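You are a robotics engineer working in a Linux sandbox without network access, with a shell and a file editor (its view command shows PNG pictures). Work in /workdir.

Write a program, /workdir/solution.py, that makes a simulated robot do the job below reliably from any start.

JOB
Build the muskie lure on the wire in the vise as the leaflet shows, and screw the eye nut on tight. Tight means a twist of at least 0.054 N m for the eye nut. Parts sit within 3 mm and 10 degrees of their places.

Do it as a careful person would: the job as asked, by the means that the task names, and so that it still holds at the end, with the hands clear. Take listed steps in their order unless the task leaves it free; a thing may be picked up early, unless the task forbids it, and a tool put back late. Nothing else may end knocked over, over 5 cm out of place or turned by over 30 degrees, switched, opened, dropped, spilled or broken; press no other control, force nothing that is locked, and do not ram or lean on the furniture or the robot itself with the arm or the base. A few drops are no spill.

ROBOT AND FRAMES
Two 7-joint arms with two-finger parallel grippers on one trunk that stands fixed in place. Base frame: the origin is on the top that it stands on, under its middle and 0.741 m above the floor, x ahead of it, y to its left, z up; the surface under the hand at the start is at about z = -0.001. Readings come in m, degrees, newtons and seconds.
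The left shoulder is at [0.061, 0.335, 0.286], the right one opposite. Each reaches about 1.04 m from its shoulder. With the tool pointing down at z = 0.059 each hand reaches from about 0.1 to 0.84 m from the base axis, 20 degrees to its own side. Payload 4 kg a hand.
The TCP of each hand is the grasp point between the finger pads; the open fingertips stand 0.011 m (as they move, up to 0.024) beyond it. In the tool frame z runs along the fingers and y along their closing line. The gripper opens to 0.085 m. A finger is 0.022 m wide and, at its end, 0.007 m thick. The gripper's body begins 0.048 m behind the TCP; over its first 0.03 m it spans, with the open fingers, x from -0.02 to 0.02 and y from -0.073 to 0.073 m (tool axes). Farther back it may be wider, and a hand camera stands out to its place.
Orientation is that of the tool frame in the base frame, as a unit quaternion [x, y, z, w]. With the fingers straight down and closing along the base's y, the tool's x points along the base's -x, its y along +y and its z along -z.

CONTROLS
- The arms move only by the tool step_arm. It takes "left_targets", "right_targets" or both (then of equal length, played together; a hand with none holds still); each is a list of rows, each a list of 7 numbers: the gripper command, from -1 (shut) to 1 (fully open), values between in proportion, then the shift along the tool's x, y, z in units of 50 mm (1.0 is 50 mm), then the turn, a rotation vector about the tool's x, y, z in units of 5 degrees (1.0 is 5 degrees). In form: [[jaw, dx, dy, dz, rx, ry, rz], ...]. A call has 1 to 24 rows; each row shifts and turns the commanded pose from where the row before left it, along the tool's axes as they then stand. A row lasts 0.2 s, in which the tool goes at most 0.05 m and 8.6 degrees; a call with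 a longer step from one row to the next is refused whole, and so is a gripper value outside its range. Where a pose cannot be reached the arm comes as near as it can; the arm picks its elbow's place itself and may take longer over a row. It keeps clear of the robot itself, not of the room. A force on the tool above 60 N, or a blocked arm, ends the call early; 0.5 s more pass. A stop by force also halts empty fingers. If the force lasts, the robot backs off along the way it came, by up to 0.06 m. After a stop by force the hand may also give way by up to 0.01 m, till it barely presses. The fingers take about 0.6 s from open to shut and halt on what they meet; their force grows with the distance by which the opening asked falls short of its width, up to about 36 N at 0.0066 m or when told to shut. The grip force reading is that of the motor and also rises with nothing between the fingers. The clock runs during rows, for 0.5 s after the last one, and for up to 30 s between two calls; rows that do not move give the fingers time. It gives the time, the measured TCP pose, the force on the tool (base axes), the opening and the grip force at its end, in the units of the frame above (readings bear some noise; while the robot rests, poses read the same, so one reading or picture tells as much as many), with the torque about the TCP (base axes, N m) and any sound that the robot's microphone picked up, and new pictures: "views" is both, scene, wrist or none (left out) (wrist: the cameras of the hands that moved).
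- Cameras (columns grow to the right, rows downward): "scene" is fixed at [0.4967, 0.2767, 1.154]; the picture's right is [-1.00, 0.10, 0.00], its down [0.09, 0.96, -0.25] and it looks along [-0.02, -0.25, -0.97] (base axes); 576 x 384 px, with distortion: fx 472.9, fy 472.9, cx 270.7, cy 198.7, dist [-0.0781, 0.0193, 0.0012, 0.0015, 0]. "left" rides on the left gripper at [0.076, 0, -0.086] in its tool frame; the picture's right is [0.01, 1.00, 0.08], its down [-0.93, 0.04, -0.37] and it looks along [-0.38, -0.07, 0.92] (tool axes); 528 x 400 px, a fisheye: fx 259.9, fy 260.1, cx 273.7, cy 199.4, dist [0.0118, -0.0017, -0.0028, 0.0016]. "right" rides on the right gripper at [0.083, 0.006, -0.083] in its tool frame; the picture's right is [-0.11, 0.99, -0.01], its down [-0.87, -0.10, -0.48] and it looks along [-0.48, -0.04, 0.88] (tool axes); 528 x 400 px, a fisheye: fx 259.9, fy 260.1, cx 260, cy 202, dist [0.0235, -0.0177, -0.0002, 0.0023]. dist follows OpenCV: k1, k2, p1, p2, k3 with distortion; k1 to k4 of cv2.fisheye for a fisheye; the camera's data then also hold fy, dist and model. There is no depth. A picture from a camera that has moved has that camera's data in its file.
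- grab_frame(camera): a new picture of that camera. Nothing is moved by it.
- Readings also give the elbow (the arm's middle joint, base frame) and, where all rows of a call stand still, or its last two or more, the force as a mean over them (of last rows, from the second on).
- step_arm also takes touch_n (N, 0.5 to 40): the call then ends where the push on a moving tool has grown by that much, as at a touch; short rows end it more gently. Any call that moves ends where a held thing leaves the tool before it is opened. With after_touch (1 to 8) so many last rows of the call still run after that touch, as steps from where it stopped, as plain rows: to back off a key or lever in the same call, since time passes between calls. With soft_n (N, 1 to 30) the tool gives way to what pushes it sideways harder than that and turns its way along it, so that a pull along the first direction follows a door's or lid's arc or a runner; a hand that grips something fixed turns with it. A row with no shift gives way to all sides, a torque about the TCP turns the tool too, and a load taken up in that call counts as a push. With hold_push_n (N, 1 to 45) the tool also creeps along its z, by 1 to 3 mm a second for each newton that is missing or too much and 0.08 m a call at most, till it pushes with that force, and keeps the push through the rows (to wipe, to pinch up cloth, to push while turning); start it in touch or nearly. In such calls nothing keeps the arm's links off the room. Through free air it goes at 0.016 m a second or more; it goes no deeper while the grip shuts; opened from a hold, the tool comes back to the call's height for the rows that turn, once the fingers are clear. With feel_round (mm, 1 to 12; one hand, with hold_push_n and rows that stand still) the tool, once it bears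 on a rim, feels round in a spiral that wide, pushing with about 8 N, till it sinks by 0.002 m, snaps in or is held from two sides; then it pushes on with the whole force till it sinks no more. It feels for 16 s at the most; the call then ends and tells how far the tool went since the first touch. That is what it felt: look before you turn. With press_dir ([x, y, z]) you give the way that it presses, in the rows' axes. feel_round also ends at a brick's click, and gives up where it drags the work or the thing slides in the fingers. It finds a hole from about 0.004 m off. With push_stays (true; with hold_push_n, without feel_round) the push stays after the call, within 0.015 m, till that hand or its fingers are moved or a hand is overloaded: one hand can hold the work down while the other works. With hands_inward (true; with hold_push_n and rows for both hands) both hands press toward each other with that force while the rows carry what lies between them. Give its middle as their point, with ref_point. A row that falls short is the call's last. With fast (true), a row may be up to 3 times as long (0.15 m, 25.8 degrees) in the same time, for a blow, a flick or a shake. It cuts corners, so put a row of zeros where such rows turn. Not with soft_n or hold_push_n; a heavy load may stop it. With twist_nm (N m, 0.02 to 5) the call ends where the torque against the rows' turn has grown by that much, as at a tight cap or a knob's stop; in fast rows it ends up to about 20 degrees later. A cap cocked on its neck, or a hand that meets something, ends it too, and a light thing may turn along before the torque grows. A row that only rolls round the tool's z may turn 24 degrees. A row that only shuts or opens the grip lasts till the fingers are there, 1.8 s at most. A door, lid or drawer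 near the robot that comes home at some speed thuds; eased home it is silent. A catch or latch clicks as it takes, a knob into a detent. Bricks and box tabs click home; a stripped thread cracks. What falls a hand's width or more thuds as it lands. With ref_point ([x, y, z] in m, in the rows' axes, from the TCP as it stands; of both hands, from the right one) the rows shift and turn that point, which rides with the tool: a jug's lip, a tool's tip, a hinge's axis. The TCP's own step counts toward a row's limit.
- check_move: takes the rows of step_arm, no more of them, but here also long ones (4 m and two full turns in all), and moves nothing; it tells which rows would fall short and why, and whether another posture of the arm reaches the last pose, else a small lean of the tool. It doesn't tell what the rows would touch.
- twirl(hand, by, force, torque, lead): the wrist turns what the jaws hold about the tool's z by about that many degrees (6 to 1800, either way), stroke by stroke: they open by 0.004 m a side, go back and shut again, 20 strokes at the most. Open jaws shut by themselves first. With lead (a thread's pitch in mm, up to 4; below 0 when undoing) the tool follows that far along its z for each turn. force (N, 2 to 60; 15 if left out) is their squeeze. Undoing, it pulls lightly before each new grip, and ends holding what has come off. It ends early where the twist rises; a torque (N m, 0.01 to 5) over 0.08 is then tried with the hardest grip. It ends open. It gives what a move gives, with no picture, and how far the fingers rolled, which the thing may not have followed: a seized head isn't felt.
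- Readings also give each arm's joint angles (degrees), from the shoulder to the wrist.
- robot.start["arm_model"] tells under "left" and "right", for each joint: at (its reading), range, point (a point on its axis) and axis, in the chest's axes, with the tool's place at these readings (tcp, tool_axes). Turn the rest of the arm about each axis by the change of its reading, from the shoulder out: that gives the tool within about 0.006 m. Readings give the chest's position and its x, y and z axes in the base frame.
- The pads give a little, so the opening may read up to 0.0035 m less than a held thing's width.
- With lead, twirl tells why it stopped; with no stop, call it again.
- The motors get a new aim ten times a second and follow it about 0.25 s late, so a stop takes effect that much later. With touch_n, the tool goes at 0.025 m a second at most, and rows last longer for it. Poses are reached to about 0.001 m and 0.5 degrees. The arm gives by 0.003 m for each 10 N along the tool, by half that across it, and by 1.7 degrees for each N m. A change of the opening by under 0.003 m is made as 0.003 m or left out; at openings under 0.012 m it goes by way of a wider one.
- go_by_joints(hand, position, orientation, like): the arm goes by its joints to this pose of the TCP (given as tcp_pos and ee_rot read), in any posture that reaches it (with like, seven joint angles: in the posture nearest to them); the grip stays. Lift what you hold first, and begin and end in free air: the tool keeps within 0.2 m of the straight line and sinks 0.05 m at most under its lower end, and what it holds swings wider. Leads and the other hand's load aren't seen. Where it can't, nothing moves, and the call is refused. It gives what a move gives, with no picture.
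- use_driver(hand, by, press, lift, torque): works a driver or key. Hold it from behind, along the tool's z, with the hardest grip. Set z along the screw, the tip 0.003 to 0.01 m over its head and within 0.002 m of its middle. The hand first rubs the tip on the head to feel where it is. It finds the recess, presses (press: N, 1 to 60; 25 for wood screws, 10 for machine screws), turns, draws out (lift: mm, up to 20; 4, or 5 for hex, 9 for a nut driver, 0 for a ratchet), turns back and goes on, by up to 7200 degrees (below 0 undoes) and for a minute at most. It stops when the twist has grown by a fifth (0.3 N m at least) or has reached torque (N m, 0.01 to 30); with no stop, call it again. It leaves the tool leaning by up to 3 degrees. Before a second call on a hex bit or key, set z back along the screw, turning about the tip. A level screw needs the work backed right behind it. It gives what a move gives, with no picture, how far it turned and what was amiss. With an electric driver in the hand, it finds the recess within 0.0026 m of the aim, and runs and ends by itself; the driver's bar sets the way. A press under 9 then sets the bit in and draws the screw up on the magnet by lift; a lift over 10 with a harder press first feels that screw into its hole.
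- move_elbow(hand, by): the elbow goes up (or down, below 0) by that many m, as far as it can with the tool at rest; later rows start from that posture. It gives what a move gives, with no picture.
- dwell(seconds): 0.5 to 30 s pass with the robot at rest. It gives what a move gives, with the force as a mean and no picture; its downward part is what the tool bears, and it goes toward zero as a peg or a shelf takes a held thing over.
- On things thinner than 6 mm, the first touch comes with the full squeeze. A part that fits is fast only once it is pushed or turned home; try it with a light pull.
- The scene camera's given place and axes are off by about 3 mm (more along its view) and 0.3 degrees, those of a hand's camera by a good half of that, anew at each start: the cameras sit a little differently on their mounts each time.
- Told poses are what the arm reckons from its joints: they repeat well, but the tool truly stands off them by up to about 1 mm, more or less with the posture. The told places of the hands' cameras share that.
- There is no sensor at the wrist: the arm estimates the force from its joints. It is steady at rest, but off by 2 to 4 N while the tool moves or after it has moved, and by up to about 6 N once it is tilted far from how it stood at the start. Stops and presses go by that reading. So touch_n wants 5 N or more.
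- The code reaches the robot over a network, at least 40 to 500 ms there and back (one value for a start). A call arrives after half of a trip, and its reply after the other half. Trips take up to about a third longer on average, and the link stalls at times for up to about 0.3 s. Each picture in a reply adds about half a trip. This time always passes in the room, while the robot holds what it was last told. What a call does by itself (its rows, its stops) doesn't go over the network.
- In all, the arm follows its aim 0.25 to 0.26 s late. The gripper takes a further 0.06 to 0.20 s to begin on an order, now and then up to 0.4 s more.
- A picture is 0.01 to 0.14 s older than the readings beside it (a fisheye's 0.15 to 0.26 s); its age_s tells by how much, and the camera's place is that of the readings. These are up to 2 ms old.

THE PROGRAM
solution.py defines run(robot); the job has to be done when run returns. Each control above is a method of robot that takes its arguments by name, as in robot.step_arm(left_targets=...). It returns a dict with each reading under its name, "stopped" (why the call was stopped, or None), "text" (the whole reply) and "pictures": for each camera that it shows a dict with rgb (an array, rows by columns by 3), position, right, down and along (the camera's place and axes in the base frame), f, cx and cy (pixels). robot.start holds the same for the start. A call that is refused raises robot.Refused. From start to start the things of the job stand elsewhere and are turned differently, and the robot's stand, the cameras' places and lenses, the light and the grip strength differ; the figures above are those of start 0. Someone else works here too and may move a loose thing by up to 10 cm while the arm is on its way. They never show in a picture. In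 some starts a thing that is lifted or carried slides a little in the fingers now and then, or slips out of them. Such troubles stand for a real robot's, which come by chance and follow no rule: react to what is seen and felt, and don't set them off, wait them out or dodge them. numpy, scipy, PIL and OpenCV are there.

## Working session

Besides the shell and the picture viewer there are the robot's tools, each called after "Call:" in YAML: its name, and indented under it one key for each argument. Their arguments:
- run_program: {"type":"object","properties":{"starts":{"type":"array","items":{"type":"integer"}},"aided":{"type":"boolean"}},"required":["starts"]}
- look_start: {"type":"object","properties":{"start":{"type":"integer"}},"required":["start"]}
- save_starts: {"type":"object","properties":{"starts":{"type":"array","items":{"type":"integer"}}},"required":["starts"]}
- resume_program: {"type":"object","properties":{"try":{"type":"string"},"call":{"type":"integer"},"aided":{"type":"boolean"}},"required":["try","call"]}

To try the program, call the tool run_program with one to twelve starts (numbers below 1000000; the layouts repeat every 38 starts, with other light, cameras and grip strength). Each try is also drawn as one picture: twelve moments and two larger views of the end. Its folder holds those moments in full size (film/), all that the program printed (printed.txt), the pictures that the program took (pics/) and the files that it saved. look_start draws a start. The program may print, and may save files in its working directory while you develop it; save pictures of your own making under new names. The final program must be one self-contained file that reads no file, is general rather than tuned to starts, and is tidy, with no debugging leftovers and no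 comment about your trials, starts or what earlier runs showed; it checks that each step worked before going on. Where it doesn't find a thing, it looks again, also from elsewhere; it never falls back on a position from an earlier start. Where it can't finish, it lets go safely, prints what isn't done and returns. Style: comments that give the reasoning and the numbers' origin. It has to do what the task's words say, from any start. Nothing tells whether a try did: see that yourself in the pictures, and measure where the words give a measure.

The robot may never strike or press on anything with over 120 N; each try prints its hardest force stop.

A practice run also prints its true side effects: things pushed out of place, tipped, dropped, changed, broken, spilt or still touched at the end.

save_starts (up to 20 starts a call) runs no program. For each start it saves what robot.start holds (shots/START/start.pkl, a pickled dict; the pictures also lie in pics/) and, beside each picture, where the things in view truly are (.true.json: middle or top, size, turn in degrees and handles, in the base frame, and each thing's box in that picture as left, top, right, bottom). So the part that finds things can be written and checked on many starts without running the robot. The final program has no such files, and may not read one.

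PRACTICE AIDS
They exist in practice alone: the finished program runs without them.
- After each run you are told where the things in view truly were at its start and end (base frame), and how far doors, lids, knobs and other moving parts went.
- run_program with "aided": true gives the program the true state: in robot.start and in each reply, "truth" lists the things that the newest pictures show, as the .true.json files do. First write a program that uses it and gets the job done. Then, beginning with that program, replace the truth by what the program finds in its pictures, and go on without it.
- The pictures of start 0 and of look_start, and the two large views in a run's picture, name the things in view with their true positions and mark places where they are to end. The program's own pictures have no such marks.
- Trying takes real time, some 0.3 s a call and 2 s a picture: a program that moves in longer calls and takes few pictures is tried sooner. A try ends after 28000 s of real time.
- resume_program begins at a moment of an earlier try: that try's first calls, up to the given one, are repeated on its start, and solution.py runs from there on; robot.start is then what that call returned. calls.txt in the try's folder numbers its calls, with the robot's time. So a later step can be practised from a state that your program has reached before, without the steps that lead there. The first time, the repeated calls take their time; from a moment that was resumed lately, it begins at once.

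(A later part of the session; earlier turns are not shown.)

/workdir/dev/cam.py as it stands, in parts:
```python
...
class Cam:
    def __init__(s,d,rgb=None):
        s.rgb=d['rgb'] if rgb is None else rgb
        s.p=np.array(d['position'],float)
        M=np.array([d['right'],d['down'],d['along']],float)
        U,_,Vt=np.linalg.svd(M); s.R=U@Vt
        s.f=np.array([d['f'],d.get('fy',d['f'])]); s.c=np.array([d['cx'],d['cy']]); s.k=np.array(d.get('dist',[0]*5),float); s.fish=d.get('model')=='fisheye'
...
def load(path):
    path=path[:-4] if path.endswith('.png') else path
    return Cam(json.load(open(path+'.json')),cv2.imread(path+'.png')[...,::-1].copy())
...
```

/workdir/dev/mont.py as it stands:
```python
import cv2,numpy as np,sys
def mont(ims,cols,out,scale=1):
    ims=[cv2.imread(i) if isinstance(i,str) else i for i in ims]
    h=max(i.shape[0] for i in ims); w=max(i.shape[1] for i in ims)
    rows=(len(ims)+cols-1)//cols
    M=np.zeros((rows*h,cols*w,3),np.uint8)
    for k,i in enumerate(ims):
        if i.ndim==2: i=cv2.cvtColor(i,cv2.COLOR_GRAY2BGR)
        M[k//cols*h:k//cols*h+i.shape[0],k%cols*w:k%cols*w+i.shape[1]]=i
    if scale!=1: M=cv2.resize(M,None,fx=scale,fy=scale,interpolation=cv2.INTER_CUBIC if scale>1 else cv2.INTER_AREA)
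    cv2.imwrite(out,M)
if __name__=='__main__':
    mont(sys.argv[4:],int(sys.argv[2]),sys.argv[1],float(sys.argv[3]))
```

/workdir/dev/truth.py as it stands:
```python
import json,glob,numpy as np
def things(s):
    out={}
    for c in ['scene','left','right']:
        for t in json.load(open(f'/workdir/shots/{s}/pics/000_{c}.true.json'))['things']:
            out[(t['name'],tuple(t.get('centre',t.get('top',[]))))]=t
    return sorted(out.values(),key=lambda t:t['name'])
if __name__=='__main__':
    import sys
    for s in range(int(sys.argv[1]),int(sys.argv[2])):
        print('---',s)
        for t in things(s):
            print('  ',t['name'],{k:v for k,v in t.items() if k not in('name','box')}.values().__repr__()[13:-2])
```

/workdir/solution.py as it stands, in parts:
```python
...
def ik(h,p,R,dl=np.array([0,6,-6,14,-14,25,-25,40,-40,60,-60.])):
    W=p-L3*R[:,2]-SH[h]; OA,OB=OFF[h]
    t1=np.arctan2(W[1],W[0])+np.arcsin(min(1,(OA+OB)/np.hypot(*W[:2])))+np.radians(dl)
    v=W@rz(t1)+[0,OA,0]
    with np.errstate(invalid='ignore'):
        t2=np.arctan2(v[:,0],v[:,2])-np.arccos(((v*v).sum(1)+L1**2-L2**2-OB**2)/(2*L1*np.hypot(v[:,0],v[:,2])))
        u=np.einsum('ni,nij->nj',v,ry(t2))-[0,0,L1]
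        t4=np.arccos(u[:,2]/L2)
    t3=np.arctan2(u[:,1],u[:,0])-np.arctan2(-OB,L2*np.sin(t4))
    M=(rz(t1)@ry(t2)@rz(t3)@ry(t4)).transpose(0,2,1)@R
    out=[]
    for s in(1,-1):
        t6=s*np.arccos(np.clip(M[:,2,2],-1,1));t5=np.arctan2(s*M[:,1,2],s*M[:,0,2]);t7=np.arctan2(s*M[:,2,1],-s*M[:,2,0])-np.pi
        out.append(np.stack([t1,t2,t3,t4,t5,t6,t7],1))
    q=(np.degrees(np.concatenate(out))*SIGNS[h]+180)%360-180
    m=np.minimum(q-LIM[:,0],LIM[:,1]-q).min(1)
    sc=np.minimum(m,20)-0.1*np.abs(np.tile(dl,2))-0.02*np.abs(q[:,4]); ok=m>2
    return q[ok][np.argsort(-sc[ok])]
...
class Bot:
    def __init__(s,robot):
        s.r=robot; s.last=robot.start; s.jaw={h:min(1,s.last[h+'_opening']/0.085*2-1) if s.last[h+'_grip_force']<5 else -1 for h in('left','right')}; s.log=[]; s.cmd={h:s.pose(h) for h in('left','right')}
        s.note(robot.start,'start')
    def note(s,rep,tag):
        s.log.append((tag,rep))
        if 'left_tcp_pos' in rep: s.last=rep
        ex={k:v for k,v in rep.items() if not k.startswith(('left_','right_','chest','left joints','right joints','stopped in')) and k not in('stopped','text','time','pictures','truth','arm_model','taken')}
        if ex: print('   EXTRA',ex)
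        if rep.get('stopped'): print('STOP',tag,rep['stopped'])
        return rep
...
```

View /workdir/view/a.png

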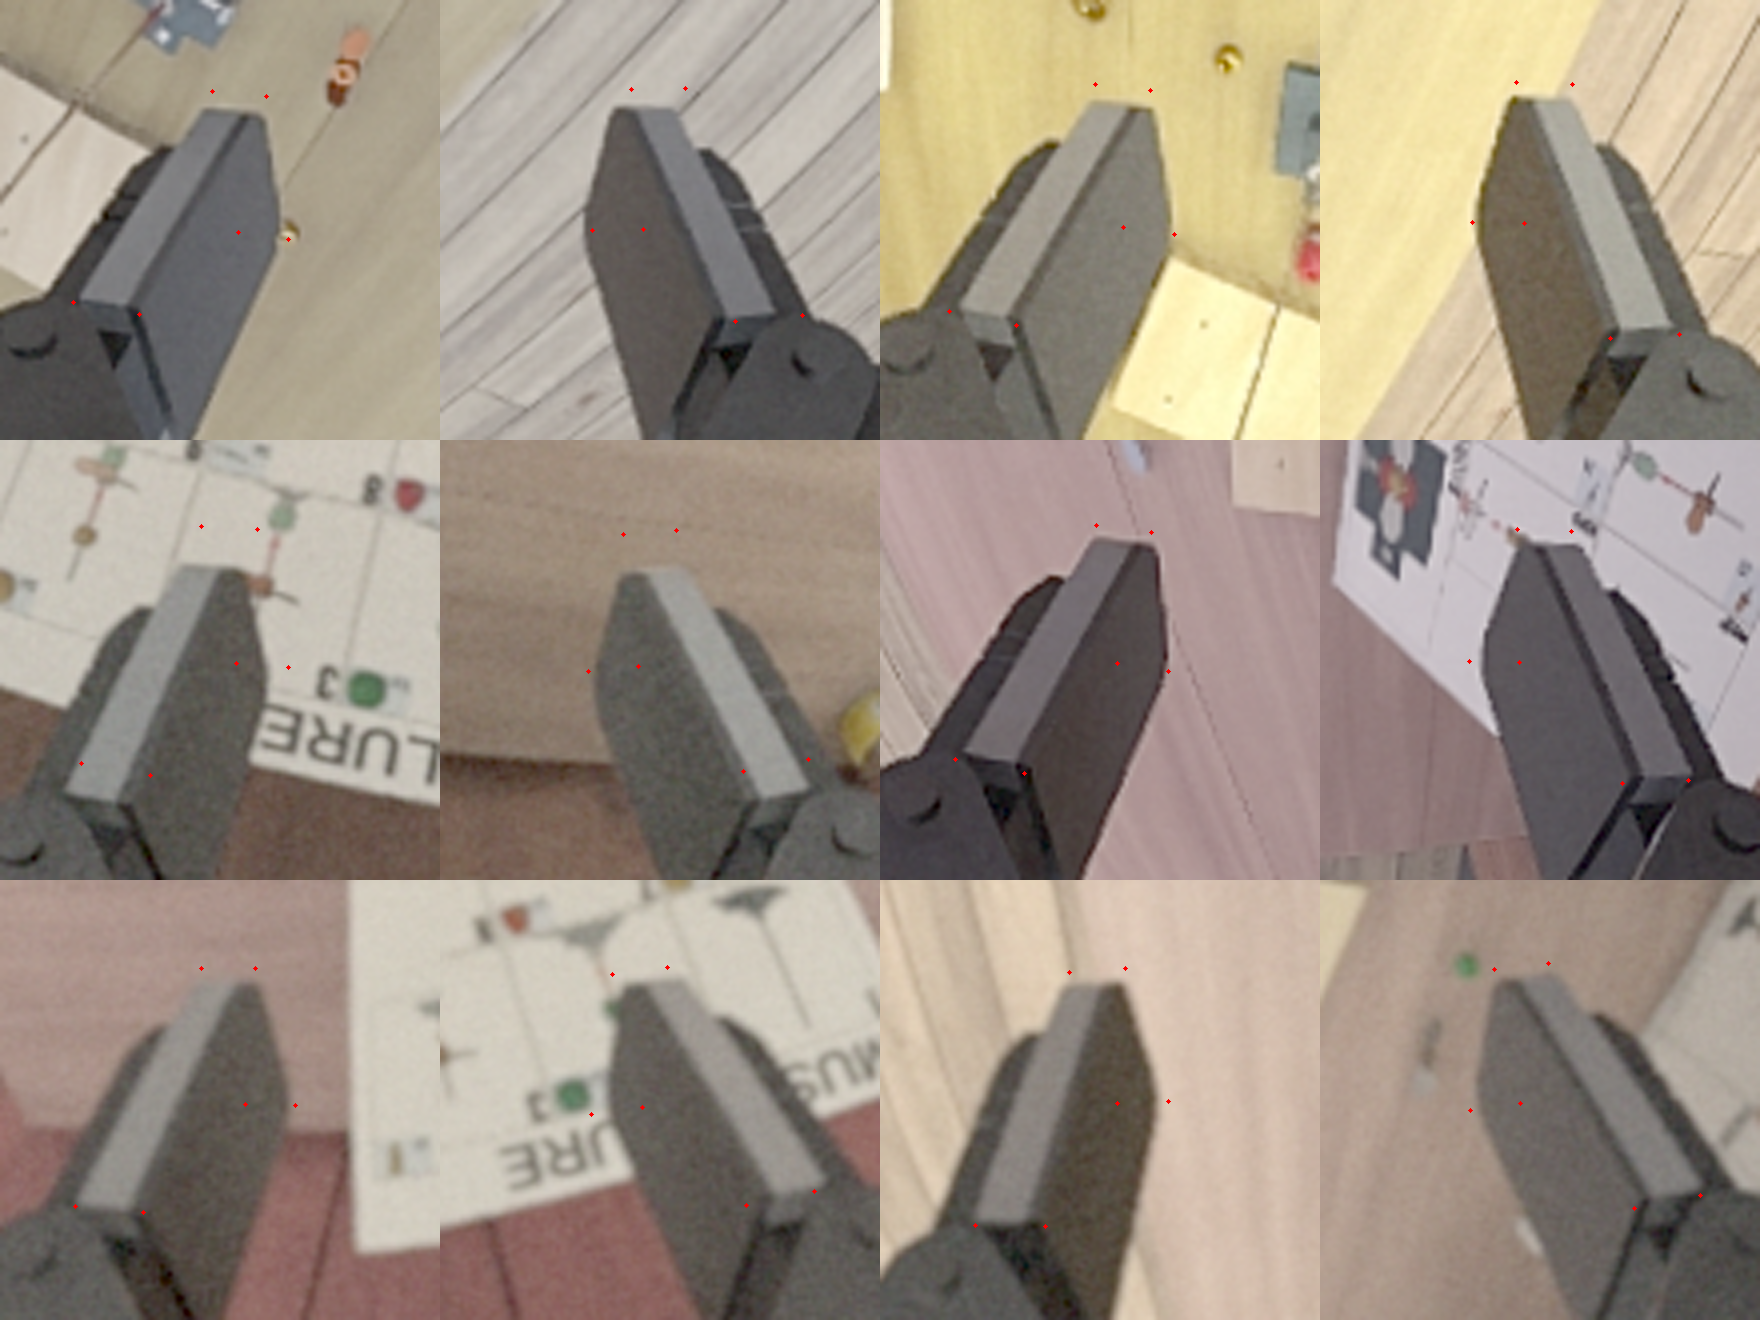

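```bash
mkdir -p /workdir/src && cd /workdir/src && cat > 1_geometry.py <<'E'
"""Build the muskie lure on the wire in the vise and screw the eye nut on tight."""
import itertools
from dataclasses import dataclass
from functools import cached_property

import cv2
import numpy as np
from numpy.linalg import inv, norm
from scipy.spatial.transform import Rotation

MM = 0.001
UP = np.array([0.0, 0.0, 1.0])


class Trouble(Exception):
    """A step did not work; the message says what was seen or felt."""


# ---------------------------------------------------------------- geometry
# Poses are 4 x 4 matrices, lengths are metres and angles degrees.

def frame(place=(0, 0, 0), axes=np.eye(3)):
    pose = np.eye(4)
    pose[:3, :3], pose[:3, 3] = axes, place
    return pose


def shift(x=0.0, y=0.0, z=0.0):
    return frame((x, y, z))


def turn(axis, degrees):
    """A turn about "x", "y" or "z"; an array of angles gives a stack of poses."""
    i, j = {"x": (1, 2), "y": (2, 0), "z": (0, 1)}[axis]
    cos, sin = np.cos(np.radians(degrees)), np.sin(np.radians(degrees))
    pose = np.zeros(np.shape(degrees) + (4, 4)) + np.eye(4)
    pose[..., i, i], pose[..., j, j], pose[..., j, i], pose[..., i, j] = cos, cos, sin, -sin
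    return pose


def apply(pose, points):
    return np.asarray(points) @ pose[:3, :3].T + pose[:3, 3]


def unit(vectors):
    return vectors / (norm(vectors, axis=-1, keepdims=True) + 1e-12)


def turn_between(first, second):
    """Rotation vector in degrees from one pose to another, in the first one's axes."""
    return Rotation.from_matrix(first[:3, :3].T @ second[:3, :3]).as_rotvec(degrees=True)


def lean_of(pose):
    return np.degrees(np.arccos(np.clip(pose[2, 2], -1, 1)))


def pointing(heading, tilt):
    """Tool axes with a level closing line: the camera is on the side of `heading`, and
    the fingers swing from straight down towards that side by `tilt`."""
    return turn("z", heading) @ turn("x", 180) @ turn("y", tilt)


def box(x, y, z):
    """The matrix that maps the cube [-1, 1]^3 onto a box. Each span is in millimetres,
    either (from, to) or a half width."""
    spans = MM * np.array([(-s, s) if np.isscalar(s) else s for s in (x, y, z)], float)
    return frame(spans.mean(axis=1), np.diag(np.ptp(spans, axis=1) / 2))


def beam(start, end, half_width):
    """A box of square section from one point to another."""
    along = np.subtract(end, start)
    across = unit(np.cross(along, (0.01, 0, 1)))
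    axes = [half_width * across, half_width * np.cross(unit(along), across), along / 2]
    return frame(np.add(start, end) / 2, np.transpose(axes))


def grown(boxes, margin):
    boxes = np.array(boxes)
    boxes[..., :3, :3] *= 1 + margin / norm(boxes[..., :3, :3], axis=-2, keepdims=True)
    return boxes


def corners(one_box):
    return apply(one_box, list(itertools.product((-1, 1), repeat=3)))


def gap(first, second):
    """Least clearance between two sets of boxes by the separating axis test: never more
    than the true distance, and negative where they overlap."""
    edges_a, edges_b = first[:, :3, :3].swapaxes(1, 2), second[:, :3, :3].swapaxes(1, 2)
    apart = first[:, None, :3, 3] - second[None, :, :3, 3]
    # A ball round each first box rules most pairs out cheaply; gaps over 5 cm never matter.
    outside = abs(np.einsum("abk,bjk->abj", apart, unit(edges_b))) - norm(edges_b, axis=-1)
    rough = norm(np.maximum(outside, 0), axis=-1) - norm(edges_a, axis=(1, 2))[:, None]
    i, j = np.nonzero(rough < 0.05)
    a, b = edges_a[i], edges_b[j]
    crossed = np.cross(unit(a)[:, :, None], unit(b)[:, None]).reshape(-1, 9, 3) + 1e-7
    axes = unit(np.concatenate([a, b, crossed], axis=1))
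    reach = abs(axes @ np.concatenate([a, b], axis=1).swapaxes(1, 2)).sum(axis=-1)
    return (abs(axes @ apart[i, j, :, None])[..., 0] - reach).max(axis=-1).min(initial=0.05)


# ---------------------------------------------------------------- the robot's shape
# The chain of robot.start["arm_model"] in closed form: the joints turn alternately about
# z and y, and the two arms mirror each other.
SIDE = {"left": 1, "right": -1}
JOINT_SIGNS = {"left": np.array([-1, 1, 1, 1, 1, 1, 1]), "right": np.array([1, 1, -1, 1, -1, 1, -1])}
JOINT_LOW = np.array([-175, -126, -175, 2, -175, -117, -175])
JOINT_HIGH = np.array([175, 126, 175, 145, 175, 117, 175])
SHOULDER = {hand: np.array([0.06, 0.33 * side, 0.2859]) for hand, side in SIDE.items()}
UPPER_ARM, FOREARM, WRIST_TO_TCP = 0.42076, 0.31436, 0.3096
SHOULDER_OFFSET, ELBOW_OFFSET = 0.01175, 0.01275


def forward(hand, joints):
    """The tool's pose and the places of the elbow and the wrist."""
    q, side = joints * JOINT_SIGNS[hand], SIDE[hand]
    about_z, about_y = turn("z", q + [0, 0, 0, 0, 0, 0, 180]), turn("y", q)
    elbow = (frame(SHOULDER[hand]) @ about_z[0] @ about_y[1]
             @ shift(0, side * SHOULDER_OFFSET, UPPER_ARM) @ about_z[2])
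    wrist = elbow @ about_y[3] @ shift(0, -side * ELBOW_OFFSET, FOREARM)
    tool = wrist @ about_z[4] @ about_y[5] @ about_z[6] @ shift(z=WRIST_TO_TCP)
    return tool, elbow[:3, 3], wrist[:3, 3]


def postures(hand, tool, swivels=(0, 15, -15, 35, -35, 60, -60)):
    """Joint angles that reach a pose, one row for each swivel of the upper arm away from
    the wrist's bearing and each bend of the wrist; rows out of reach hold NaN."""
    side = SIDE[hand]
    wrist = apply(tool, (0, 0, -WRIST_TO_TCP)) - SHOULDER[hand]
    q1 = np.degrees(np.arctan2(wrist[1], wrist[0])) + np.repeat(swivels, 2)
    bend = np.tile((1, -1), len(swivels))
    v = wrist @ turn("z", q1)[:, :3, :3] - (0, side * SHOULDER_OFFSET, 0)
    square = (v ** 2).sum(axis=1) + UPPER_ARM ** 2 - FOREARM ** 2 - ELBOW_OFFSET ** 2
    with np.errstate(invalid="ignore"):
        q2 = np.degrees(np.arctan2(v[:, 0], v[:, 2])
                        - np.arccos(square / (2 * UPPER_ARM * np.hypot(v[:, 0], v[:, 2]))))
        u = np.einsum("ni,nij->nj", v, turn("y", q2)[:, :3, :3]) - (0, 0, UPPER_ARM)
        q4 = np.degrees(np.arccos(u[:, 2] / FOREARM))
    q3 = np.degrees(np.arctan2(u[:, 1], u[:, 0])
                    + np.arctan2(side * ELBOW_OFFSET, FOREARM * np.sin(np.radians(q4))))
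    m = (turn("z", q1) @ turn("y", q2) @ turn("z", q3) @ turn("y", q4)).swapaxes(1, 2) @ tool
    q5 = np.degrees(np.arctan2(bend * m[:, 1, 2], bend * m[:, 0, 2]))
    q6 = bend * np.degrees(np.arccos(np.clip(m[:, 2, 2], -1, 1)))
    q7 = np.degrees(np.arctan2(bend * m[:, 2, 1], -bend * m[:, 2, 0])) - 180
    return (np.stack([q1, q2, q3, q4, q5, q6, q7], axis=1) * JOINT_SIGNS[hand] + 180) % 360 - 180


def joint_room(joints):
    """Degrees to the nearest joint limit or to a straight wrist, where rows follow badly."""
    room = np.minimum(joints - JOINT_LOW, JOINT_HIGH - joints).min(axis=-1)
    return np.nan_to_num(np.minimum(room, abs(joints[..., 5]) - 5), nan=-180)


def fingertip(opening):
    """How far the tips stand beyond the TCP: the linkage's arc from 11 mm open to 24 mm shut."""
    return 0.024 - 10 * (opening / 2 - 0.0063) ** 2


def finger_boxes(opening):
    """Two pads, then their backs, joints and knuckles, in the tool frame."""
    y, z = opening / 2 / MM, fingertip(opening) / MM
    finger = [box(11, (y, y + 7.5), (z - 37.5, z)),
              box(8, (y + 7, y + 14), (z - 40, z - 8)),
              box(20, (y + 1, y + 33), (z - 62, z - 38)),
              box(20, (6, 56 + 0.4 * y), (-78, z - 55))]
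    return np.array([mirror @ piece for piece in finger for mirror in turn("z", [0, 180])])


# Palm, neck, body, plug, camera, its bracket and the wrist module, as the hands see each other.
HAND_BOXES = np.array([box(20, 40, (-78, -48)), box(32, 40, (-100, -78)), box(38, 38, (-310, -100)),
                       box((-58, -30), 18, (-120, -81)), box((62, 104), 22, (-120, -76)),
                       box((36, 90), 20, (-137, -116)), box((0, 80), 46, (-172, -137))])
# The trunk's foot, bracket and pole, which the hand cameras show between the arms.
TRUNK_BOXES = np.array([box(52, 52, (0, 100)), box((-120, 72), 40, (100, 125)),
                        beam((0, 0, 0.11), (-0.2, 0, 0.99), 0.025)])
COLUMN_BOXES = {hand: np.array([shift(*place[:2]) @ box(50, 50, (0, 350)),
                                shift(*place[:2]) @ box(62, 62, (-10, 8))])
                for hand, place in SHOULDER.items()}


def link_boxes(hand, elbow, wrist):
    """Upper arm and forearm: tubes of 46 mm radius and a little play."""
    upper, fore = unit(elbow - SHOULDER[hand]), unit(wrist - elbow)
    return np.array([beam(SHOULDER[hand] + 0.12 * upper, elbow + 0.05 * upper, 0.052),
                     beam(elbow - 0.03 * fore, wrist + 0.045 * fore, 0.052)])


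E
cat > 2_things.py <<'E'
# ---------------------------------------------------------------- the things' shapes
# Millimetres at nominal size, read off rectified close-ups. A shape is a list of groups of
# like colour; a group is a list of convex pieces, and a piece is a cloud of points.

def lathe(*profile):
    """Points of a body turned about z, from (radius, height) pairs."""
    around = np.radians(np.arange(0, 360, 15))
    return MM * np.array([(r * np.cos(a), r * np.sin(a), z) for r, z in profile for a in around])


SEAT_HEIGHT, WIRE_HEIGHT, WIRE_RADIUS = 42, 209, 1.5
VISE_BOXES = np.array([box(35, 30, (0, 10)), box(57, 12, (0, 7)),       # foot and bolted tabs
                       box(14, 12, (0, 31)), box(8, 33, (0, 28)),       # jaws and clamp screw
                       box(9, 7, (0, SEAT_HEIGHT))])                    # the wire's eye and stop
WIRE_BOX = box(WIRE_RADIUS, WIRE_RADIUS, (0, WIRE_HEIGHT))
VISE_SHAPE = [[corners(VISE_BOXES[0]), corners(box(57, 12, (0, 4)))],
              [lathe((6.5, SEAT_HEIGHT - 2), (6.5, SEAT_HEIGHT))]]
WIRE_SHAPE = [[lathe((WIRE_RADIUS, 100), (WIRE_RADIUS, WIRE_HEIGHT - 2), (0.6, WIRE_HEIGHT))]]
BOARD_BOX = box(85, 75, (0, 14))
LEAFLET_BOX = turn("x", 55) @ box(207, (0, 318), (-2, 2))   # origin: middle of its lower edge
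OPEN = 0.085


E
cat > 3_vision.py <<'E'
# ---------------------------------------------------------------- pictures and outlines

def sample(image, pixels):
    """Interpolated values at pixel positions of any shape; zero outside the image."""
    flat = pixels.reshape(-1, pixels.shape[-2], 2).astype(np.float32)
    return cv2.remap(image, flat, None, cv2.INTER_LINEAR).reshape(pixels.shape[:-1] + image.shape[2:])


class View:
    """A hand camera's picture, with the pose and the opening of that hand."""

    def __init__(self, picture, tool, opening, mount_error):
        self.rgb = cv2.GaussianBlur(picture["rgb"].astype(np.float32), (0, 0), 0.7)
        self.tool, self.opening = tool, opening
        self.eye = picture["position"] + tool[:3, :3] @ mount_error
        self.axes = np.array([picture["right"], picture["down"], picture["along"]])
        self.focal = np.array([picture["f"], picture["fy"]])
        self.centre = np.array([picture["cx"], picture["cy"]])
        self.distortion = np.append(picture["dist"][::-1], 1)

    def local(self, points):
        return (points - self.eye) @ self.axes.T

    def project(self, points):
        """Pixels by OpenCV's fisheye model; what lies far off the axis ends outside the picture."""
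        local = self.local(points)
        off_axis = np.minimum(np.arctan2(norm(local[..., :2], axis=-1), local[..., 2]), 1.4)
        radius = off_axis * np.polyval(self.distortion, off_axis ** 2)
        return unit(local[..., :2]) * radius[..., None] * self.focal + self.centre

    def cover(self, clouds):
        """Mask of the pixels behind convex clouds of points."""
        mask = np.zeros(self.rgb.shape[:2], np.uint8)
        for cloud in clouds:
            cv2.fillConvexPoly(mask, cv2.convexHull(self.project(cloud).round().astype(np.int32)), 1)
        return mask

    @cached_property
    def clear(self):
        """1 where the room shows: inside the lens's circle and not behind the fingers."""
        rows, columns = np.indices(self.rgb.shape[:2])
        in_lens = np.hypot(columns - self.centre[0], rows - self.centre[1]) < self.focal[0]
        fingers = self.cover(corners(piece) for piece in self.tool @ finger_boxes(self.opening))
        shown = (in_lens & (fingers == 0)).astype(np.float32)
        return cv2.erode(shown, np.ones((5, 5)), borderType=cv2.BORDER_CONSTANT, borderValue=0)

    def sees(self, points):
        return sample(self.clear, self.project(points)) > 0.99

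    def outline(self, shape, pose):
        """Visible points along the silhouette of each group of a shape, about 1.5 px apart,
        with their pixels and outward normals in the picture."""
        found = [np.empty((0, 6))]
        for group in shape:
            pieces = [apply(pose, piece) for piece in group]
            if min(self.local(piece)[:, 2].min() for piece in pieces) < 0.02:
                continue
            rims = [piece[cv2.convexHull(self.flat(piece), returnPoints=False)[:, 0]] for piece in pieces]
            for rim in rims:
                sides = np.roll(rim, -1, axis=0) - rim
                ends = np.cumsum(norm(self.flat(rim + sides) - self.flat(rim), axis=1))
                count = int(np.clip(ends[-1] / 1.5, 6, 150))
                at = np.interp((np.arange(count) + 0.5) / count * ends[-1],
                               np.append(0, ends), np.arange(len(rim) + 1))
                side = at.astype(int)
                points = rim[side] + (at - side)[:, None] * sides[side]
                shown = self.sees(points)
                for other in rims:
                    if other is not rim:
                        shown &= ~self.within(points, other)
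                found.append(np.hstack([points, unit(sides[side])])[shown])
        points, ahead = np.hsplit(np.vstack(found), 2)
        pixels = self.project(points)
        tangents = unit(self.project(points + 0.1 * MM * ahead) - pixels)
        return points, pixels, tangents[:, ::-1] * (1, -1)

    def flat(self, points):
        """Pixels of a pinhole camera, in which convex things stay convex."""
        local = self.local(points)
        return (local[:, :2] / local[:, 2:] * self.focal).astype(np.float32)

    def within(self, points, rim):
        rim = self.flat(rim)
        sides, offsets = np.roll(rim, -1, axis=0) - rim, self.flat(points)[:, None] - rim
        return (sides[:, 0] * offsets[..., 1] > sides[:, 1] * offsets[..., 0]).all(axis=1)

    def nearest_edges(self, pixels, normals, reach):
        """For each outline point: how many pixels outward the likeliest edge lies, and
        how distinct it is (0 to 1)."""
        steps = np.arange(-reach - 1.5, reach + 1.6, 0.5)
        line = pixels[:, None] + steps[:, None] * normals[:, None]
        beside = normals[:, None, ::-1] * (1, -1)
        colours = sum(sample(self.rgb, line + k * beside) for k in (-1, 0, 1)) / 3
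        colours /= colours.mean(axis=1, keepdims=True) + DARK
        change = norm(colours[:, 4:] - colours[:, :-4], axis=-1)
        before, here, after = change[:, :-2], change[:, 1:-1], change[:, 2:]
        offsets = steps[3:-3] + 0.25 * (after - before) / np.maximum(2 * here - before - after, 1e-6)
        distinct = (here >= np.maximum(before, after)) * here ** 2 / (here ** 2 + FAINT ** 2)
        best = np.argmax(distinct * np.exp(-(steps[3:-3] / reach) ** 2), axis=1)
        return offsets[np.arange(len(best)), best], distinct[np.arange(len(best)), best]


DARK = 15       # grey levels added before ratios are taken, so that grain in the dark stays small
FAINT = 0.15    # relative change of colour over 2 px that wood grain and soft shadows stay under


def fit(views, shape, pose, size, spread, reaches=(4, 3, 2, 2)):
    """Move a shape until its outlines lie on edges in all views. `spread` tells how far it may
    be off: mm along x, y, z, degrees about them, and per cent in size. Gives the pose, the
    size and the share of the outline that lies on an edge."""
    def changed(change):
        change = change * spread
        axes = Rotation.from_rotvec(change[3:6], degrees=True).as_matrix() @ pose[:3, :3]
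        return frame(pose[:3, 3] + MM * change[:3], axes), size * (1 + change[6] / 100)

    change, share = np.zeros(7), 0.0
    for reach in reaches:
        now, scale = changed(change)
        rows = []
        for view in views:
            points, pixels, normals = view.outline(shape, scaled(now, scale))
            if len(points):
                arms = points - now[:3, 3]
                nudges = [*(MM * np.eye(3)), *(np.cross(np.radians(axis), arms) for axis in np.eye(3)), arms / 100]
                slopes = [10 * ((view.project(points + nudge / 10) - pixels) * normals).sum(axis=1)
                          for nudge in nudges]
                rows.append(np.column_stack([*slopes, *view.nearest_edges(pixels, normals, reach)]))
        if not rows:
            return pose, size, 0.0
        rows = np.vstack(rows)
        slopes, offsets, distinct = rows[:, :7] * spread, rows[:, 7], rows[:, 8]
        step = np.zeros(7)
        for tolerance in (reach, reach / 2, reach / 3, reach / 3):   # edges of other things drop out
            weights = distinct / (1 + ((offsets - slopes @ step) / tolerance) ** 2) ** 2
            step = np.linalg.solve(slopes.T * weights @ slopes + np.eye(7),
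                                   slopes.T @ (weights * offsets) - change)
        change += step
        share = np.mean(distinct * np.exp(-(offsets - slopes @ step) ** 2 / 2))
    return *changed(change), share


def scaled(pose, size):
    return pose @ np.diag([size, size, size, 1])


def sweep(views, mix, marks, middle, half_span, cell, yaws):
    """Slide an outline over the table at each yaw and score how much a mix of the log colours
    rises into it. `marks` are rows of (x, y, z, inward x, inward y). Each picture is projected
    onto the marks' heights, so only what really lies at those heights agrees between views.
    Gives the grid of places, the best score at each and its yaw."""
    marks = np.array(marks, float)
    inner, pad = int(half_span / cell), int(norm(marks[:, :2], axis=1).max() / cell) + 1
    line = cell * np.arange(-inner - pad, inner + pad + 1)
    grid = np.stack(np.meshgrid(line, line, [0], indexing="ij"), axis=-1)[:, :, 0] + middle
    slopes = {}
    for height in set(marks[:, 2]):
        total, count = 0, 1
        for view in views:
            shade = cv2.GaussianBlur(np.log(view.rgb + DARK) @ np.float32(mix), (0, 0), cell / 0.005)
            plan = cv2.GaussianBlur(sample(shade, view.project(grid + height * UP)), (0, 0), 1)
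            shown = cv2.erode(view.sees(grid + height * UP).astype(np.float32), np.ones((5, 5)))
            slope = np.array(np.gradient(plan))
            total, count = total + shown * slope / (norm(slope, axis=0) + FAINT / 2), count + shown
        slopes[height] = total / count
    scores = np.zeros((len(yaws), 2 * inner + 1, 2 * inner + 1), np.float32)
    for score, yaw in zip(scores, yaws):
        axes = turn("z", yaw)[:2, :2]
        for mark in marks:
            i, j = pad + (axes @ mark[:2] / cell).round().astype(int)
            window = slopes[mark[2]][:, i:i + len(score), j:j + len(score)]
            inward = np.float32(axes @ mark[3:] / len(marks))
            score += inward[0] * window[0] + inward[1] * window[1]
    return grid[pad:-pad, pad:-pad], scores.max(axis=0), np.asarray(yaws)[scores.argmax(axis=0)]


def best_of(places, scores, yaws, allowed=True):
    at = np.unravel_index(np.argmax(scores * allowed), scores.shape)
    return frame(places[at]) @ turn("z", yaws[at]), scores[at]


def rectangle_marks(slab):
    """Marks for sweep along the rim of a box's top."""
    x, y, z = corners(slab).max(axis=0)
    return [mark for t in np.linspace(-0.85, 0.85, 8) for s in (-1, 1)
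            for mark in ((s * x, t * y, z, -s, 0), (t * x, s * y, z, 0, -s))]


E
cat > ../dev/build.sh <<'E'
#!/bin/sh
# usage: build.sh [extra files]  -> solution.py
cd /workdir && cat src/[0-9]_*.py "$@" > solution.py
E
chmod +x ../dev/build.sh
cat > ../dev/lib.py <<'E'
import glob,pickle,json,sys,time,os
for f in sorted(glob.glob('/workdir/src/[0-9]_*.py')): exec(compile(open(f).read(),f,'exec'))
from mont import mont
from truth import things
import cam as _cam
def tool_of(rep,h): return frame(rep[h+'_tcp_pos'],Rotation.from_quat(rep[h+'_ee_rot']).as_matrix())
def start(s): return pickle.load(open(f'/workdir/shots/{s}/start.pkl','rb'))
def views_of(rep,err=None):
    return [View(rep['pictures'][h],tool_of(rep,h),rep[h+'_opening'],np.zeros(3) if err is None else err[h]) for h in SIDE if h in rep.get('pictures',{})]
class SceneView(View):
    def __init__(s,p):
        View.__init__(s,p,np.eye(4),0.08,np.zeros(3)); s.c=_cam.Cam(p); s.clear=np.ones(s.rgb.shape[:2],np.float32)
    def project(s,P): return s.c.project(P)
def pic(v,g=0.7):
    im=v.rgb/max(np.percentile(v.rgb,97),1)*0.9
    return (255*np.clip(im,0,1)**g).astype(np.uint8)[...,::-1].copy()
def crop(v,centre,half,Z,marks=(),g=0.7):
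    u=np.round(centre).astype(int); M=np.float32([[Z,0,(half-u[0]+.5)*Z-.5],[0,Z,(half-u[1]+.5)*Z-.5]])
    im=cv2.warpAffine(pic(v,g),M,(int(2*half*Z),)*2,flags=cv2.INTER_CUBIC)
    for px,col in marks:
        for q in px: cv2.circle(im,tuple(((M[:,:2]@q+M[:,2])*16).round().astype(int).tolist()),14,col,-1,cv2.LINE_AA,4)
    return im
def label(im,t): cv2.putText(im,str(t),(3,13),0,0.45,(0,0,0),3); cv2.putText(im,str(t),(3,13),0,0.45,(255,255,255),1); return im
np.set_printoptions(suppress=True,linewidth=160,precision=4)
E
cd ../dev && cat > a1.py <<'E'
from lib import *
ims=[]
for s,h in [(0,'left'),(6,'left'),(9,'right')]:
    v=views_of(start(s))[h=='right']; im=pic(v); im[v.clear==0,0]=200; ims.append(im)
log=pickle.load(open('../runs/003_start9/log.pkl','rb')); last=None
for i,(t,r) in enumerate(log):
    if 'left_tcp_pos' in r: last=r
    if i in(16,20):
        v=View(r['pictures']['left'],tool_of(last,'left'),last['left_opening'],np.zeros(3)); im=pic(v); im[v.clear==0,0]=200; ims.append(im)
mont(ims,3,'../view/a.png')
E
python a1.py
```

```text
Traceback (most recent call last):
  File "/workdir/dev/a1.py", line 9, in <module>
    v=View(r['pictures']['left'],tool_of(last,'left'),last['left_opening'],np.zeros(3)); im=pic(v); im[v.clear==0,0]=200; ims.append(im)
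           ~~~~~~~~~~~~~^^^^^^^^
KeyError: 'left'
```

View /workdir/view/a.png

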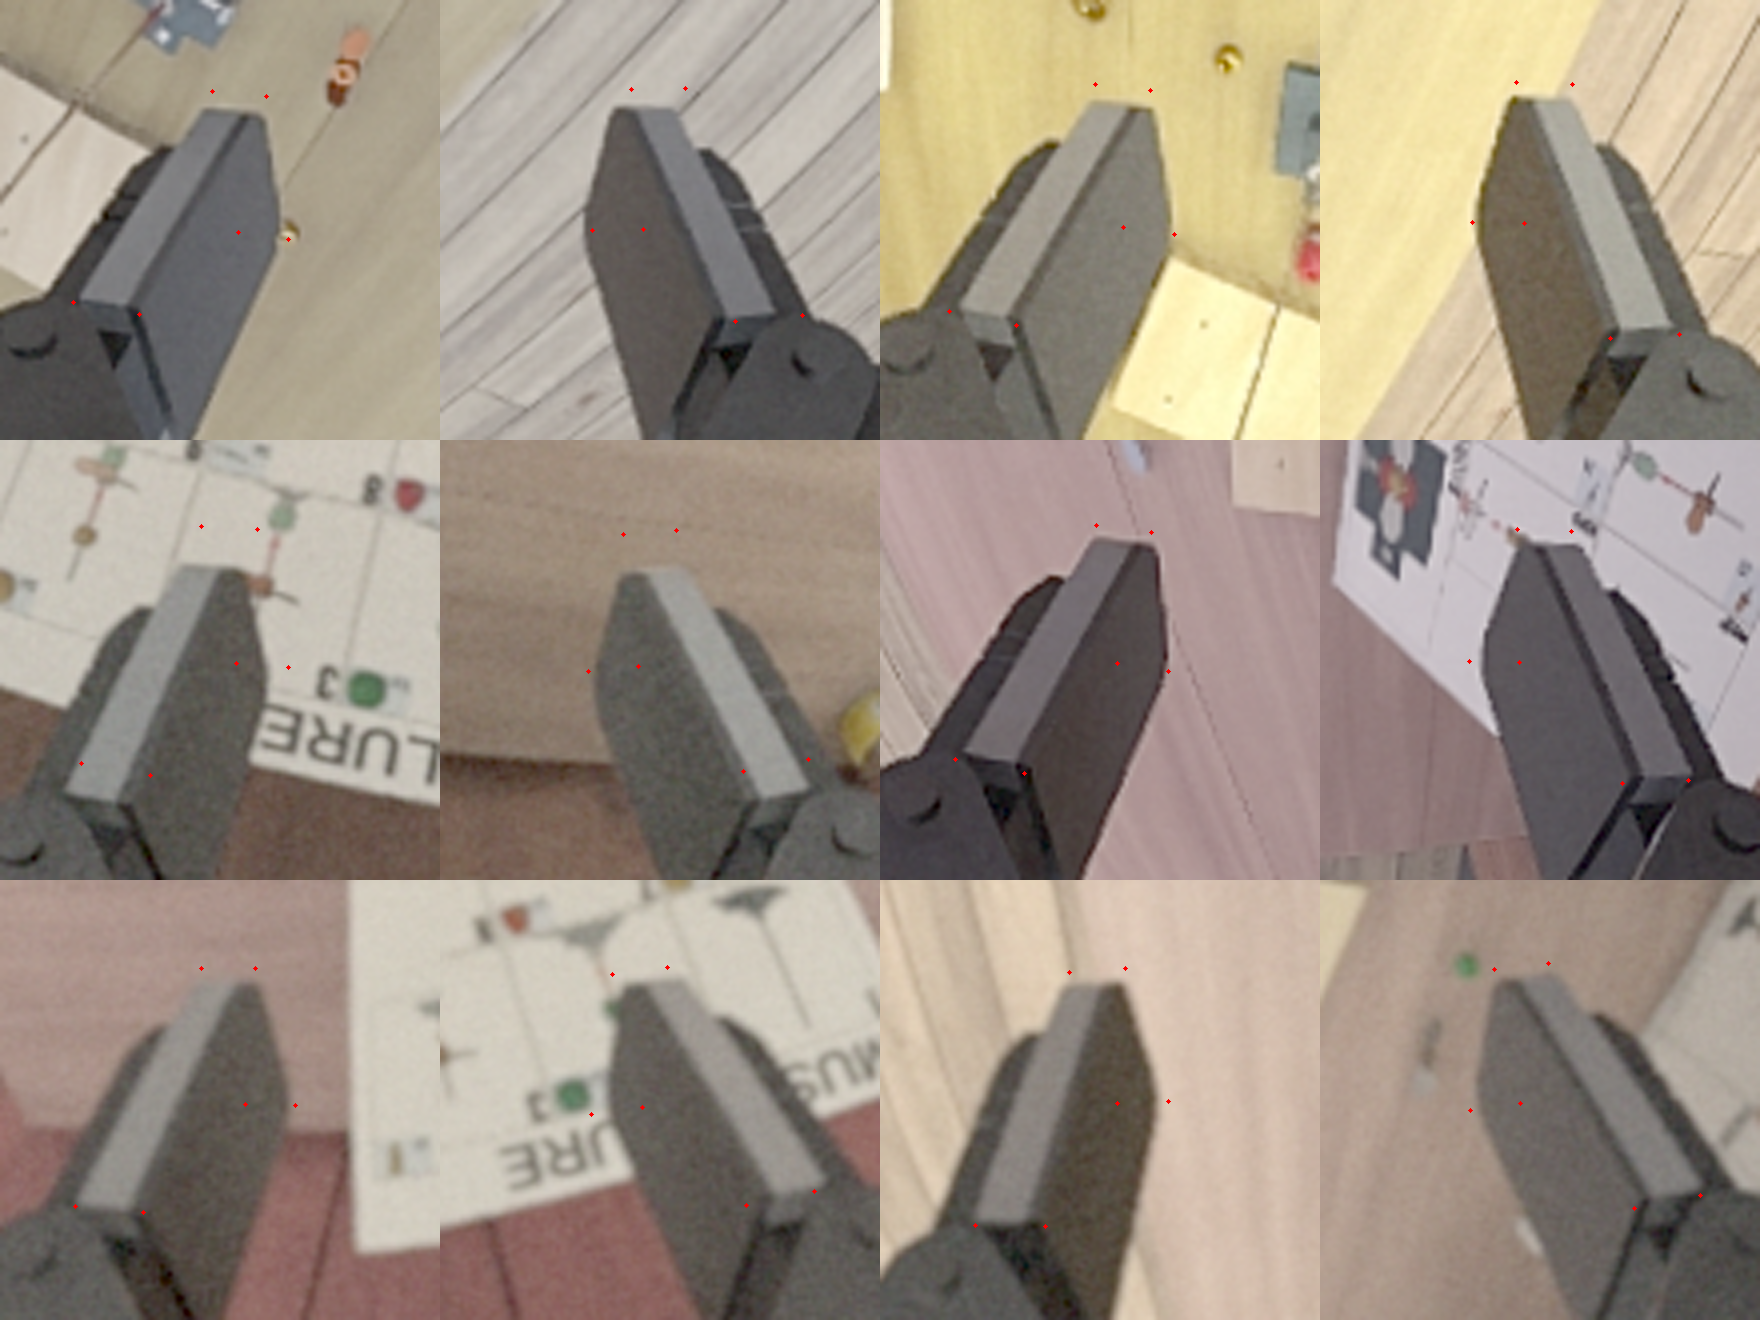

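```bash
cd /workdir/dev && cat >> lib.py <<'E'
def oldviews(run,err=None):
    out=[]; last=None
    for t,r in pickle.load(open(glob.glob(f'/workdir/runs/{run}*/log.pkl')[0],'rb')):
        if 'left_tcp_pos' in r: last=r
        for h in SIDE:
            if h in r.get('pictures',{}):
                v=View(r['pictures'][h],tool_of(last,h),last[h+'_opening'],np.zeros(3) if err is None else err[h]); v.hand=h; v.truth=r.get('truth'); out.append(v)
    return out
E
cat > a2.py <<'E'
from lib import *
# edges of the +y pad (mm): from, to  (outward normal = to the left/right decided by sign)
def edges(P):
    yi,zt,xf,zc,yo=P
    return np.array([[(xf,yi,-24),(xf,yi,5)],[(-7,yi,zt),(7,yi,zt)],[(11,44,zc),(11,47.5,zc)],[(11,yo,8),(11,yo,3)]])
def marks(v,P):
    pts=[];nr=[];idx=[]
    for s in(1,-1):
        for k,(a,b) in enumerate(edges(P)*[1,s,1]*MM):
            p=np.linspace(a,b,8); px=v.project(apply(v.tool,p)); t=unit(px[-1]-px[0])
            pts.append(p); nr.append(np.tile(s*t[::-1]*(1,-1),(8,1))); idx+=[k]*8
    return np.vstack(pts),np.vstack(nr),np.array(idx)
def calib(v,P):
    pts,nr,idx=marks(v,P); g=v.rgb.mean(2); e=np.zeros(3)
    for step,n,w in((0.7,12,2),(0.25,6,1),(0.07,5,1)):
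        G=e+MM*step*(np.indices((2*n+1,)*3).reshape(3,-1).T-n)
        px=v.project(apply(v.tool,pts-G[:,None]))
        o,i=sample(g,px+w*nr),sample(g,px-w*nr)
        sc=((o-i)/((o+i+2*DARK) if w==2 else 1)).mean(1); e=G[sc.argmax()]
    return e
V=[v for s in range(40) for v in views_of(start(s))]
P=np.array([42.6,10.5,-11,9.5,49.5])
for it in range(3):
    E=np.array([calib(v,P) for v in V]); R=[]
    for v,e in zip(V,E):
        pts,nr,idx=marks(v,P); o,d=v.nearest_edges(v.project(apply(v.tool,pts-e)),nr,2); R.append([np.median(o[idx==k]) for k in range(4)])
    R=np.array(R); print(P,'mean',E.mean(0)*1e3,'sd',E.std(0)*1e3,'res',R.mean(0),R.std(0))
    m=R.mean(0); P[2]-=m[0]/1.0; P[1]+=m[1]/0.9; P[3]+=m[2]/1.3; P[4]+=m[3]/2
print(np.array([(v.axes@v.tool[:3,:3]@e) for v,e in zip(V,E)]).std(0)*1e3, abs(E).max(0)*1e3, E[18]*1e3)
ims=[]
for k in(0,12,19,28,43,7):
    v=V[k];pts,nr,idx=marks(v,P);px=v.project(apply(v.tool,pts-E[k])); ims.append(crop(v,px[:32].mean(0),50,4,[(px,(0,0,255)),(px+3*nr,(0,255,0))]))
for v in [v for v in oldviews('003') if v.opening<0.05][:2]+[V[3]]:
    im=pic(v); im[v.clear==0,0]=200; ims.append(im)
mont(ims,3,'../view/a.png',0.8)
E
python a2.py
```

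```text
[ 42.6  10.5 -11.    9.5  49.5] mean [ 1.7432  1.0454 -1.6533] sd [2.8189 1.4576 3.2262] res [-0.6688  0.5111 -0.4476  0.2109] [0.381  0.2822 0.3578 0.325 ]
[ 42.6     11.0679 -10.3312   9.1557  49.6054] mean [ 1.6561  0.9777 -1.504 ] sd [2.7369 1.482  2.9959] res [-0.1439  0.0789 -0.1309  0.0938] [0.312  0.1483 0.194  0.2097]
[ 42.6     11.1555 -10.1873   9.055   49.6523] mean [ 1.6809  0.9815 -1.5709] sd [2.7427 1.4855 3.0091] res [-0.0458 -0.0271 -0.0637  0.0395] [0.3007 0.1442 0.1691 0.2111]
[1.462  1.8507 3.6576] [8.97 4.27 7.34] [0.9  2.55 3.12]
```

View /workdir/view/a.png

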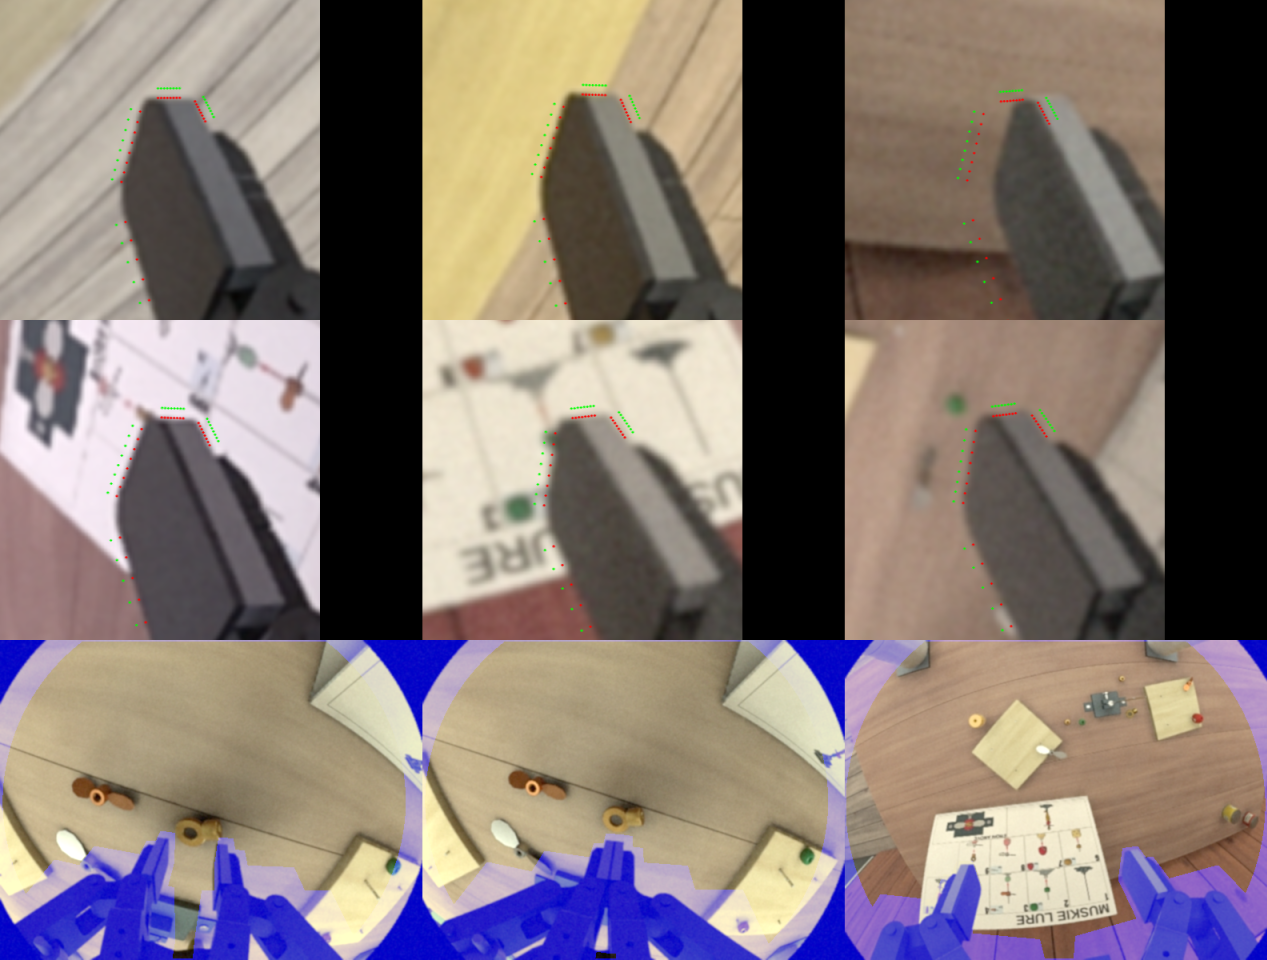

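```bash
cd /workdir/dev && python - <<'E'
s=open('a2.py').read()
s=s[:s.index('def calib')]+'''
def calib(v,P):
    pts,nr,idx=marks(v,P); e=np.zeros(3); A=np.diag([1,1,1.8])@v.axes@v.tool[:3,:3]
    for step,n,w in((0.7,11,1.5),(0.25,6,1),(0.07,5,1)):
        G=e+MM*step*(np.indices((2*n+1,)*3).reshape(3,-1).T-n)@A
        px=v.project(apply(v.tool,pts-G[:,None]))
        o,i=sample(v.rgb,px+w*nr),sample(v.rgb,px-w*nr)
        sc=np.sqrt(norm(o-i,axis=-1)).mean(1); e=G[sc.argmax()]
    return e
V=[v for s in range(40) for v in views_of(start(s))]
P=np.array([42.6,11,-10.3,9.1,49.6])
if __name__=='__main__':
  for it in range(2):
    E=np.array([calib(v,P) for v in V]); R=[]
    for v,e in zip(V,E):
        pts,nr,idx=marks(v,P); o,d=v.nearest_edges(v.project(apply(v.tool,pts-e)),nr,2); R.append(o)
    R=np.array(R); print(P); print(np.median(R,0).reshape(8,8).round(2))
    m=np.median(R,0).reshape(2,4,8).mean((0,2)); P[2]-=m[0]/1.0; P[1]+=m[1]/0.9; P[3]+=m[2]/1.3; P[4]+=m[3]/2
  C=np.array([(v.axes@v.tool[:3,:3]@e) for v,e in zip(V,E)])*1e3
  for k in(0,1): print('tool mean',E[k::2].mean(0)*1e3,'cam mean',C[k::2].mean(0),'sd',C[k::2].std(0))
  print(C.reshape(-1,6)[[0,1,2,3,4,5,6,7,8,9,38,39]].round(1)); print(E[18:20]*1e3)
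'''
open('a2.py','w').write(s)
E
python a2.py
```

```text
[ 42.6  11.  -10.3   9.1  49.6]
[[-0.33 -0.34 -0.27 -0.27 -0.28 -0.25 -0.24 -0.25]
 [-0.07  0.19  0.21  0.24  0.23  0.23  0.22  0.2 ]
 [-0.27 -0.28 -0.24 -0.14 -0.06 -0.05 -0.04 -0.04]
 [-0.09  0.06  0.11  0.13  0.09  0.12  0.12  0.13]
 [-0.19 -0.13 -0.18 -0.21 -0.2  -0.22 -0.27 -0.27]
 [-0.22  0.11  0.14  0.15  0.15  0.17  0.15  0.16]
 [-0.21 -0.25 -0.23 -0.15 -0.08 -0.04 -0.04 -0.04]
 [-0.09  0.    0.05  0.05  0.07  0.08  0.07  0.08]]
[ 42.6     11.1574 -10.0563   8.9958  49.6304]
[[-0.13 -0.11 -0.05 -0.06 -0.06 -0.05 -0.05 -0.05]
 [-0.2   0.03  0.08  0.07  0.07  0.06  0.05  0.05]
 [-0.14 -0.2  -0.15 -0.05 -0.01  0.04  0.05  0.05]
 [-0.07  0.07  0.14  0.12  0.1   0.11  0.11  0.11]
 [ 0.06  0.11  0.01  0.   -0.01 -0.02 -0.08 -0.08]
 [-0.36 -0.06 -0.02 -0.   -0.    0.05 -0.01 -0.  ]
 [-0.14 -0.18 -0.16 -0.08 -0.01  0.04  0.05  0.06]
 [-0.13 -0.02  0.02  0.06  0.07  0.05  0.03  0.05]]
tool mean [ 0.3907  1.0407 -0.3117] cam mean [ 1.0208 -0.2185 -0.45  ] sd [0.978  1.0497 2.1457]
tool mean [ 0.6604  0.487  -0.72  ] cam mean [ 0.4752 -0.2642 -0.923 ] sd [1.166  1.1633 2.712 ]
[[ 1.1 -1.4 -2.8 -0.2 -0.3 -3.7]
 [ 1.  -0.9 -2.6 -0.9  0.1 -0.8]
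 [ 0.9  2.1 -0.6  1.2 -1.8  1.7]
 [ 1.1 -0.2 -0.2  0.3 -0.1  0.7]
 [ 2.   1.1  2.1  0.5 -1.5  2.1]
 [ 0.1  0.4 -2.5  0.5 -1.5  0.5]
 [-0.  -0.7 -1.6 -0.9 -0.6 -0.1]
 [ 1.4  0.3  1.4  2.3 -1.1 -2.1]
 [ 1.8 -0.1 -1.4 -1.1 -0.2  0.3]
 [ 2.7 -1.6  2.6  1.  -2.4  3. ]
 [-0.   0.2 -3.5 -0.1 -0.1 -0.7]
 [ 1.5 -1.9  1.5  2.7 -1.3 -7.9]]
[[0.8241 2.547  3.1643]
 [1.1737 1.001  3.6318]]
```

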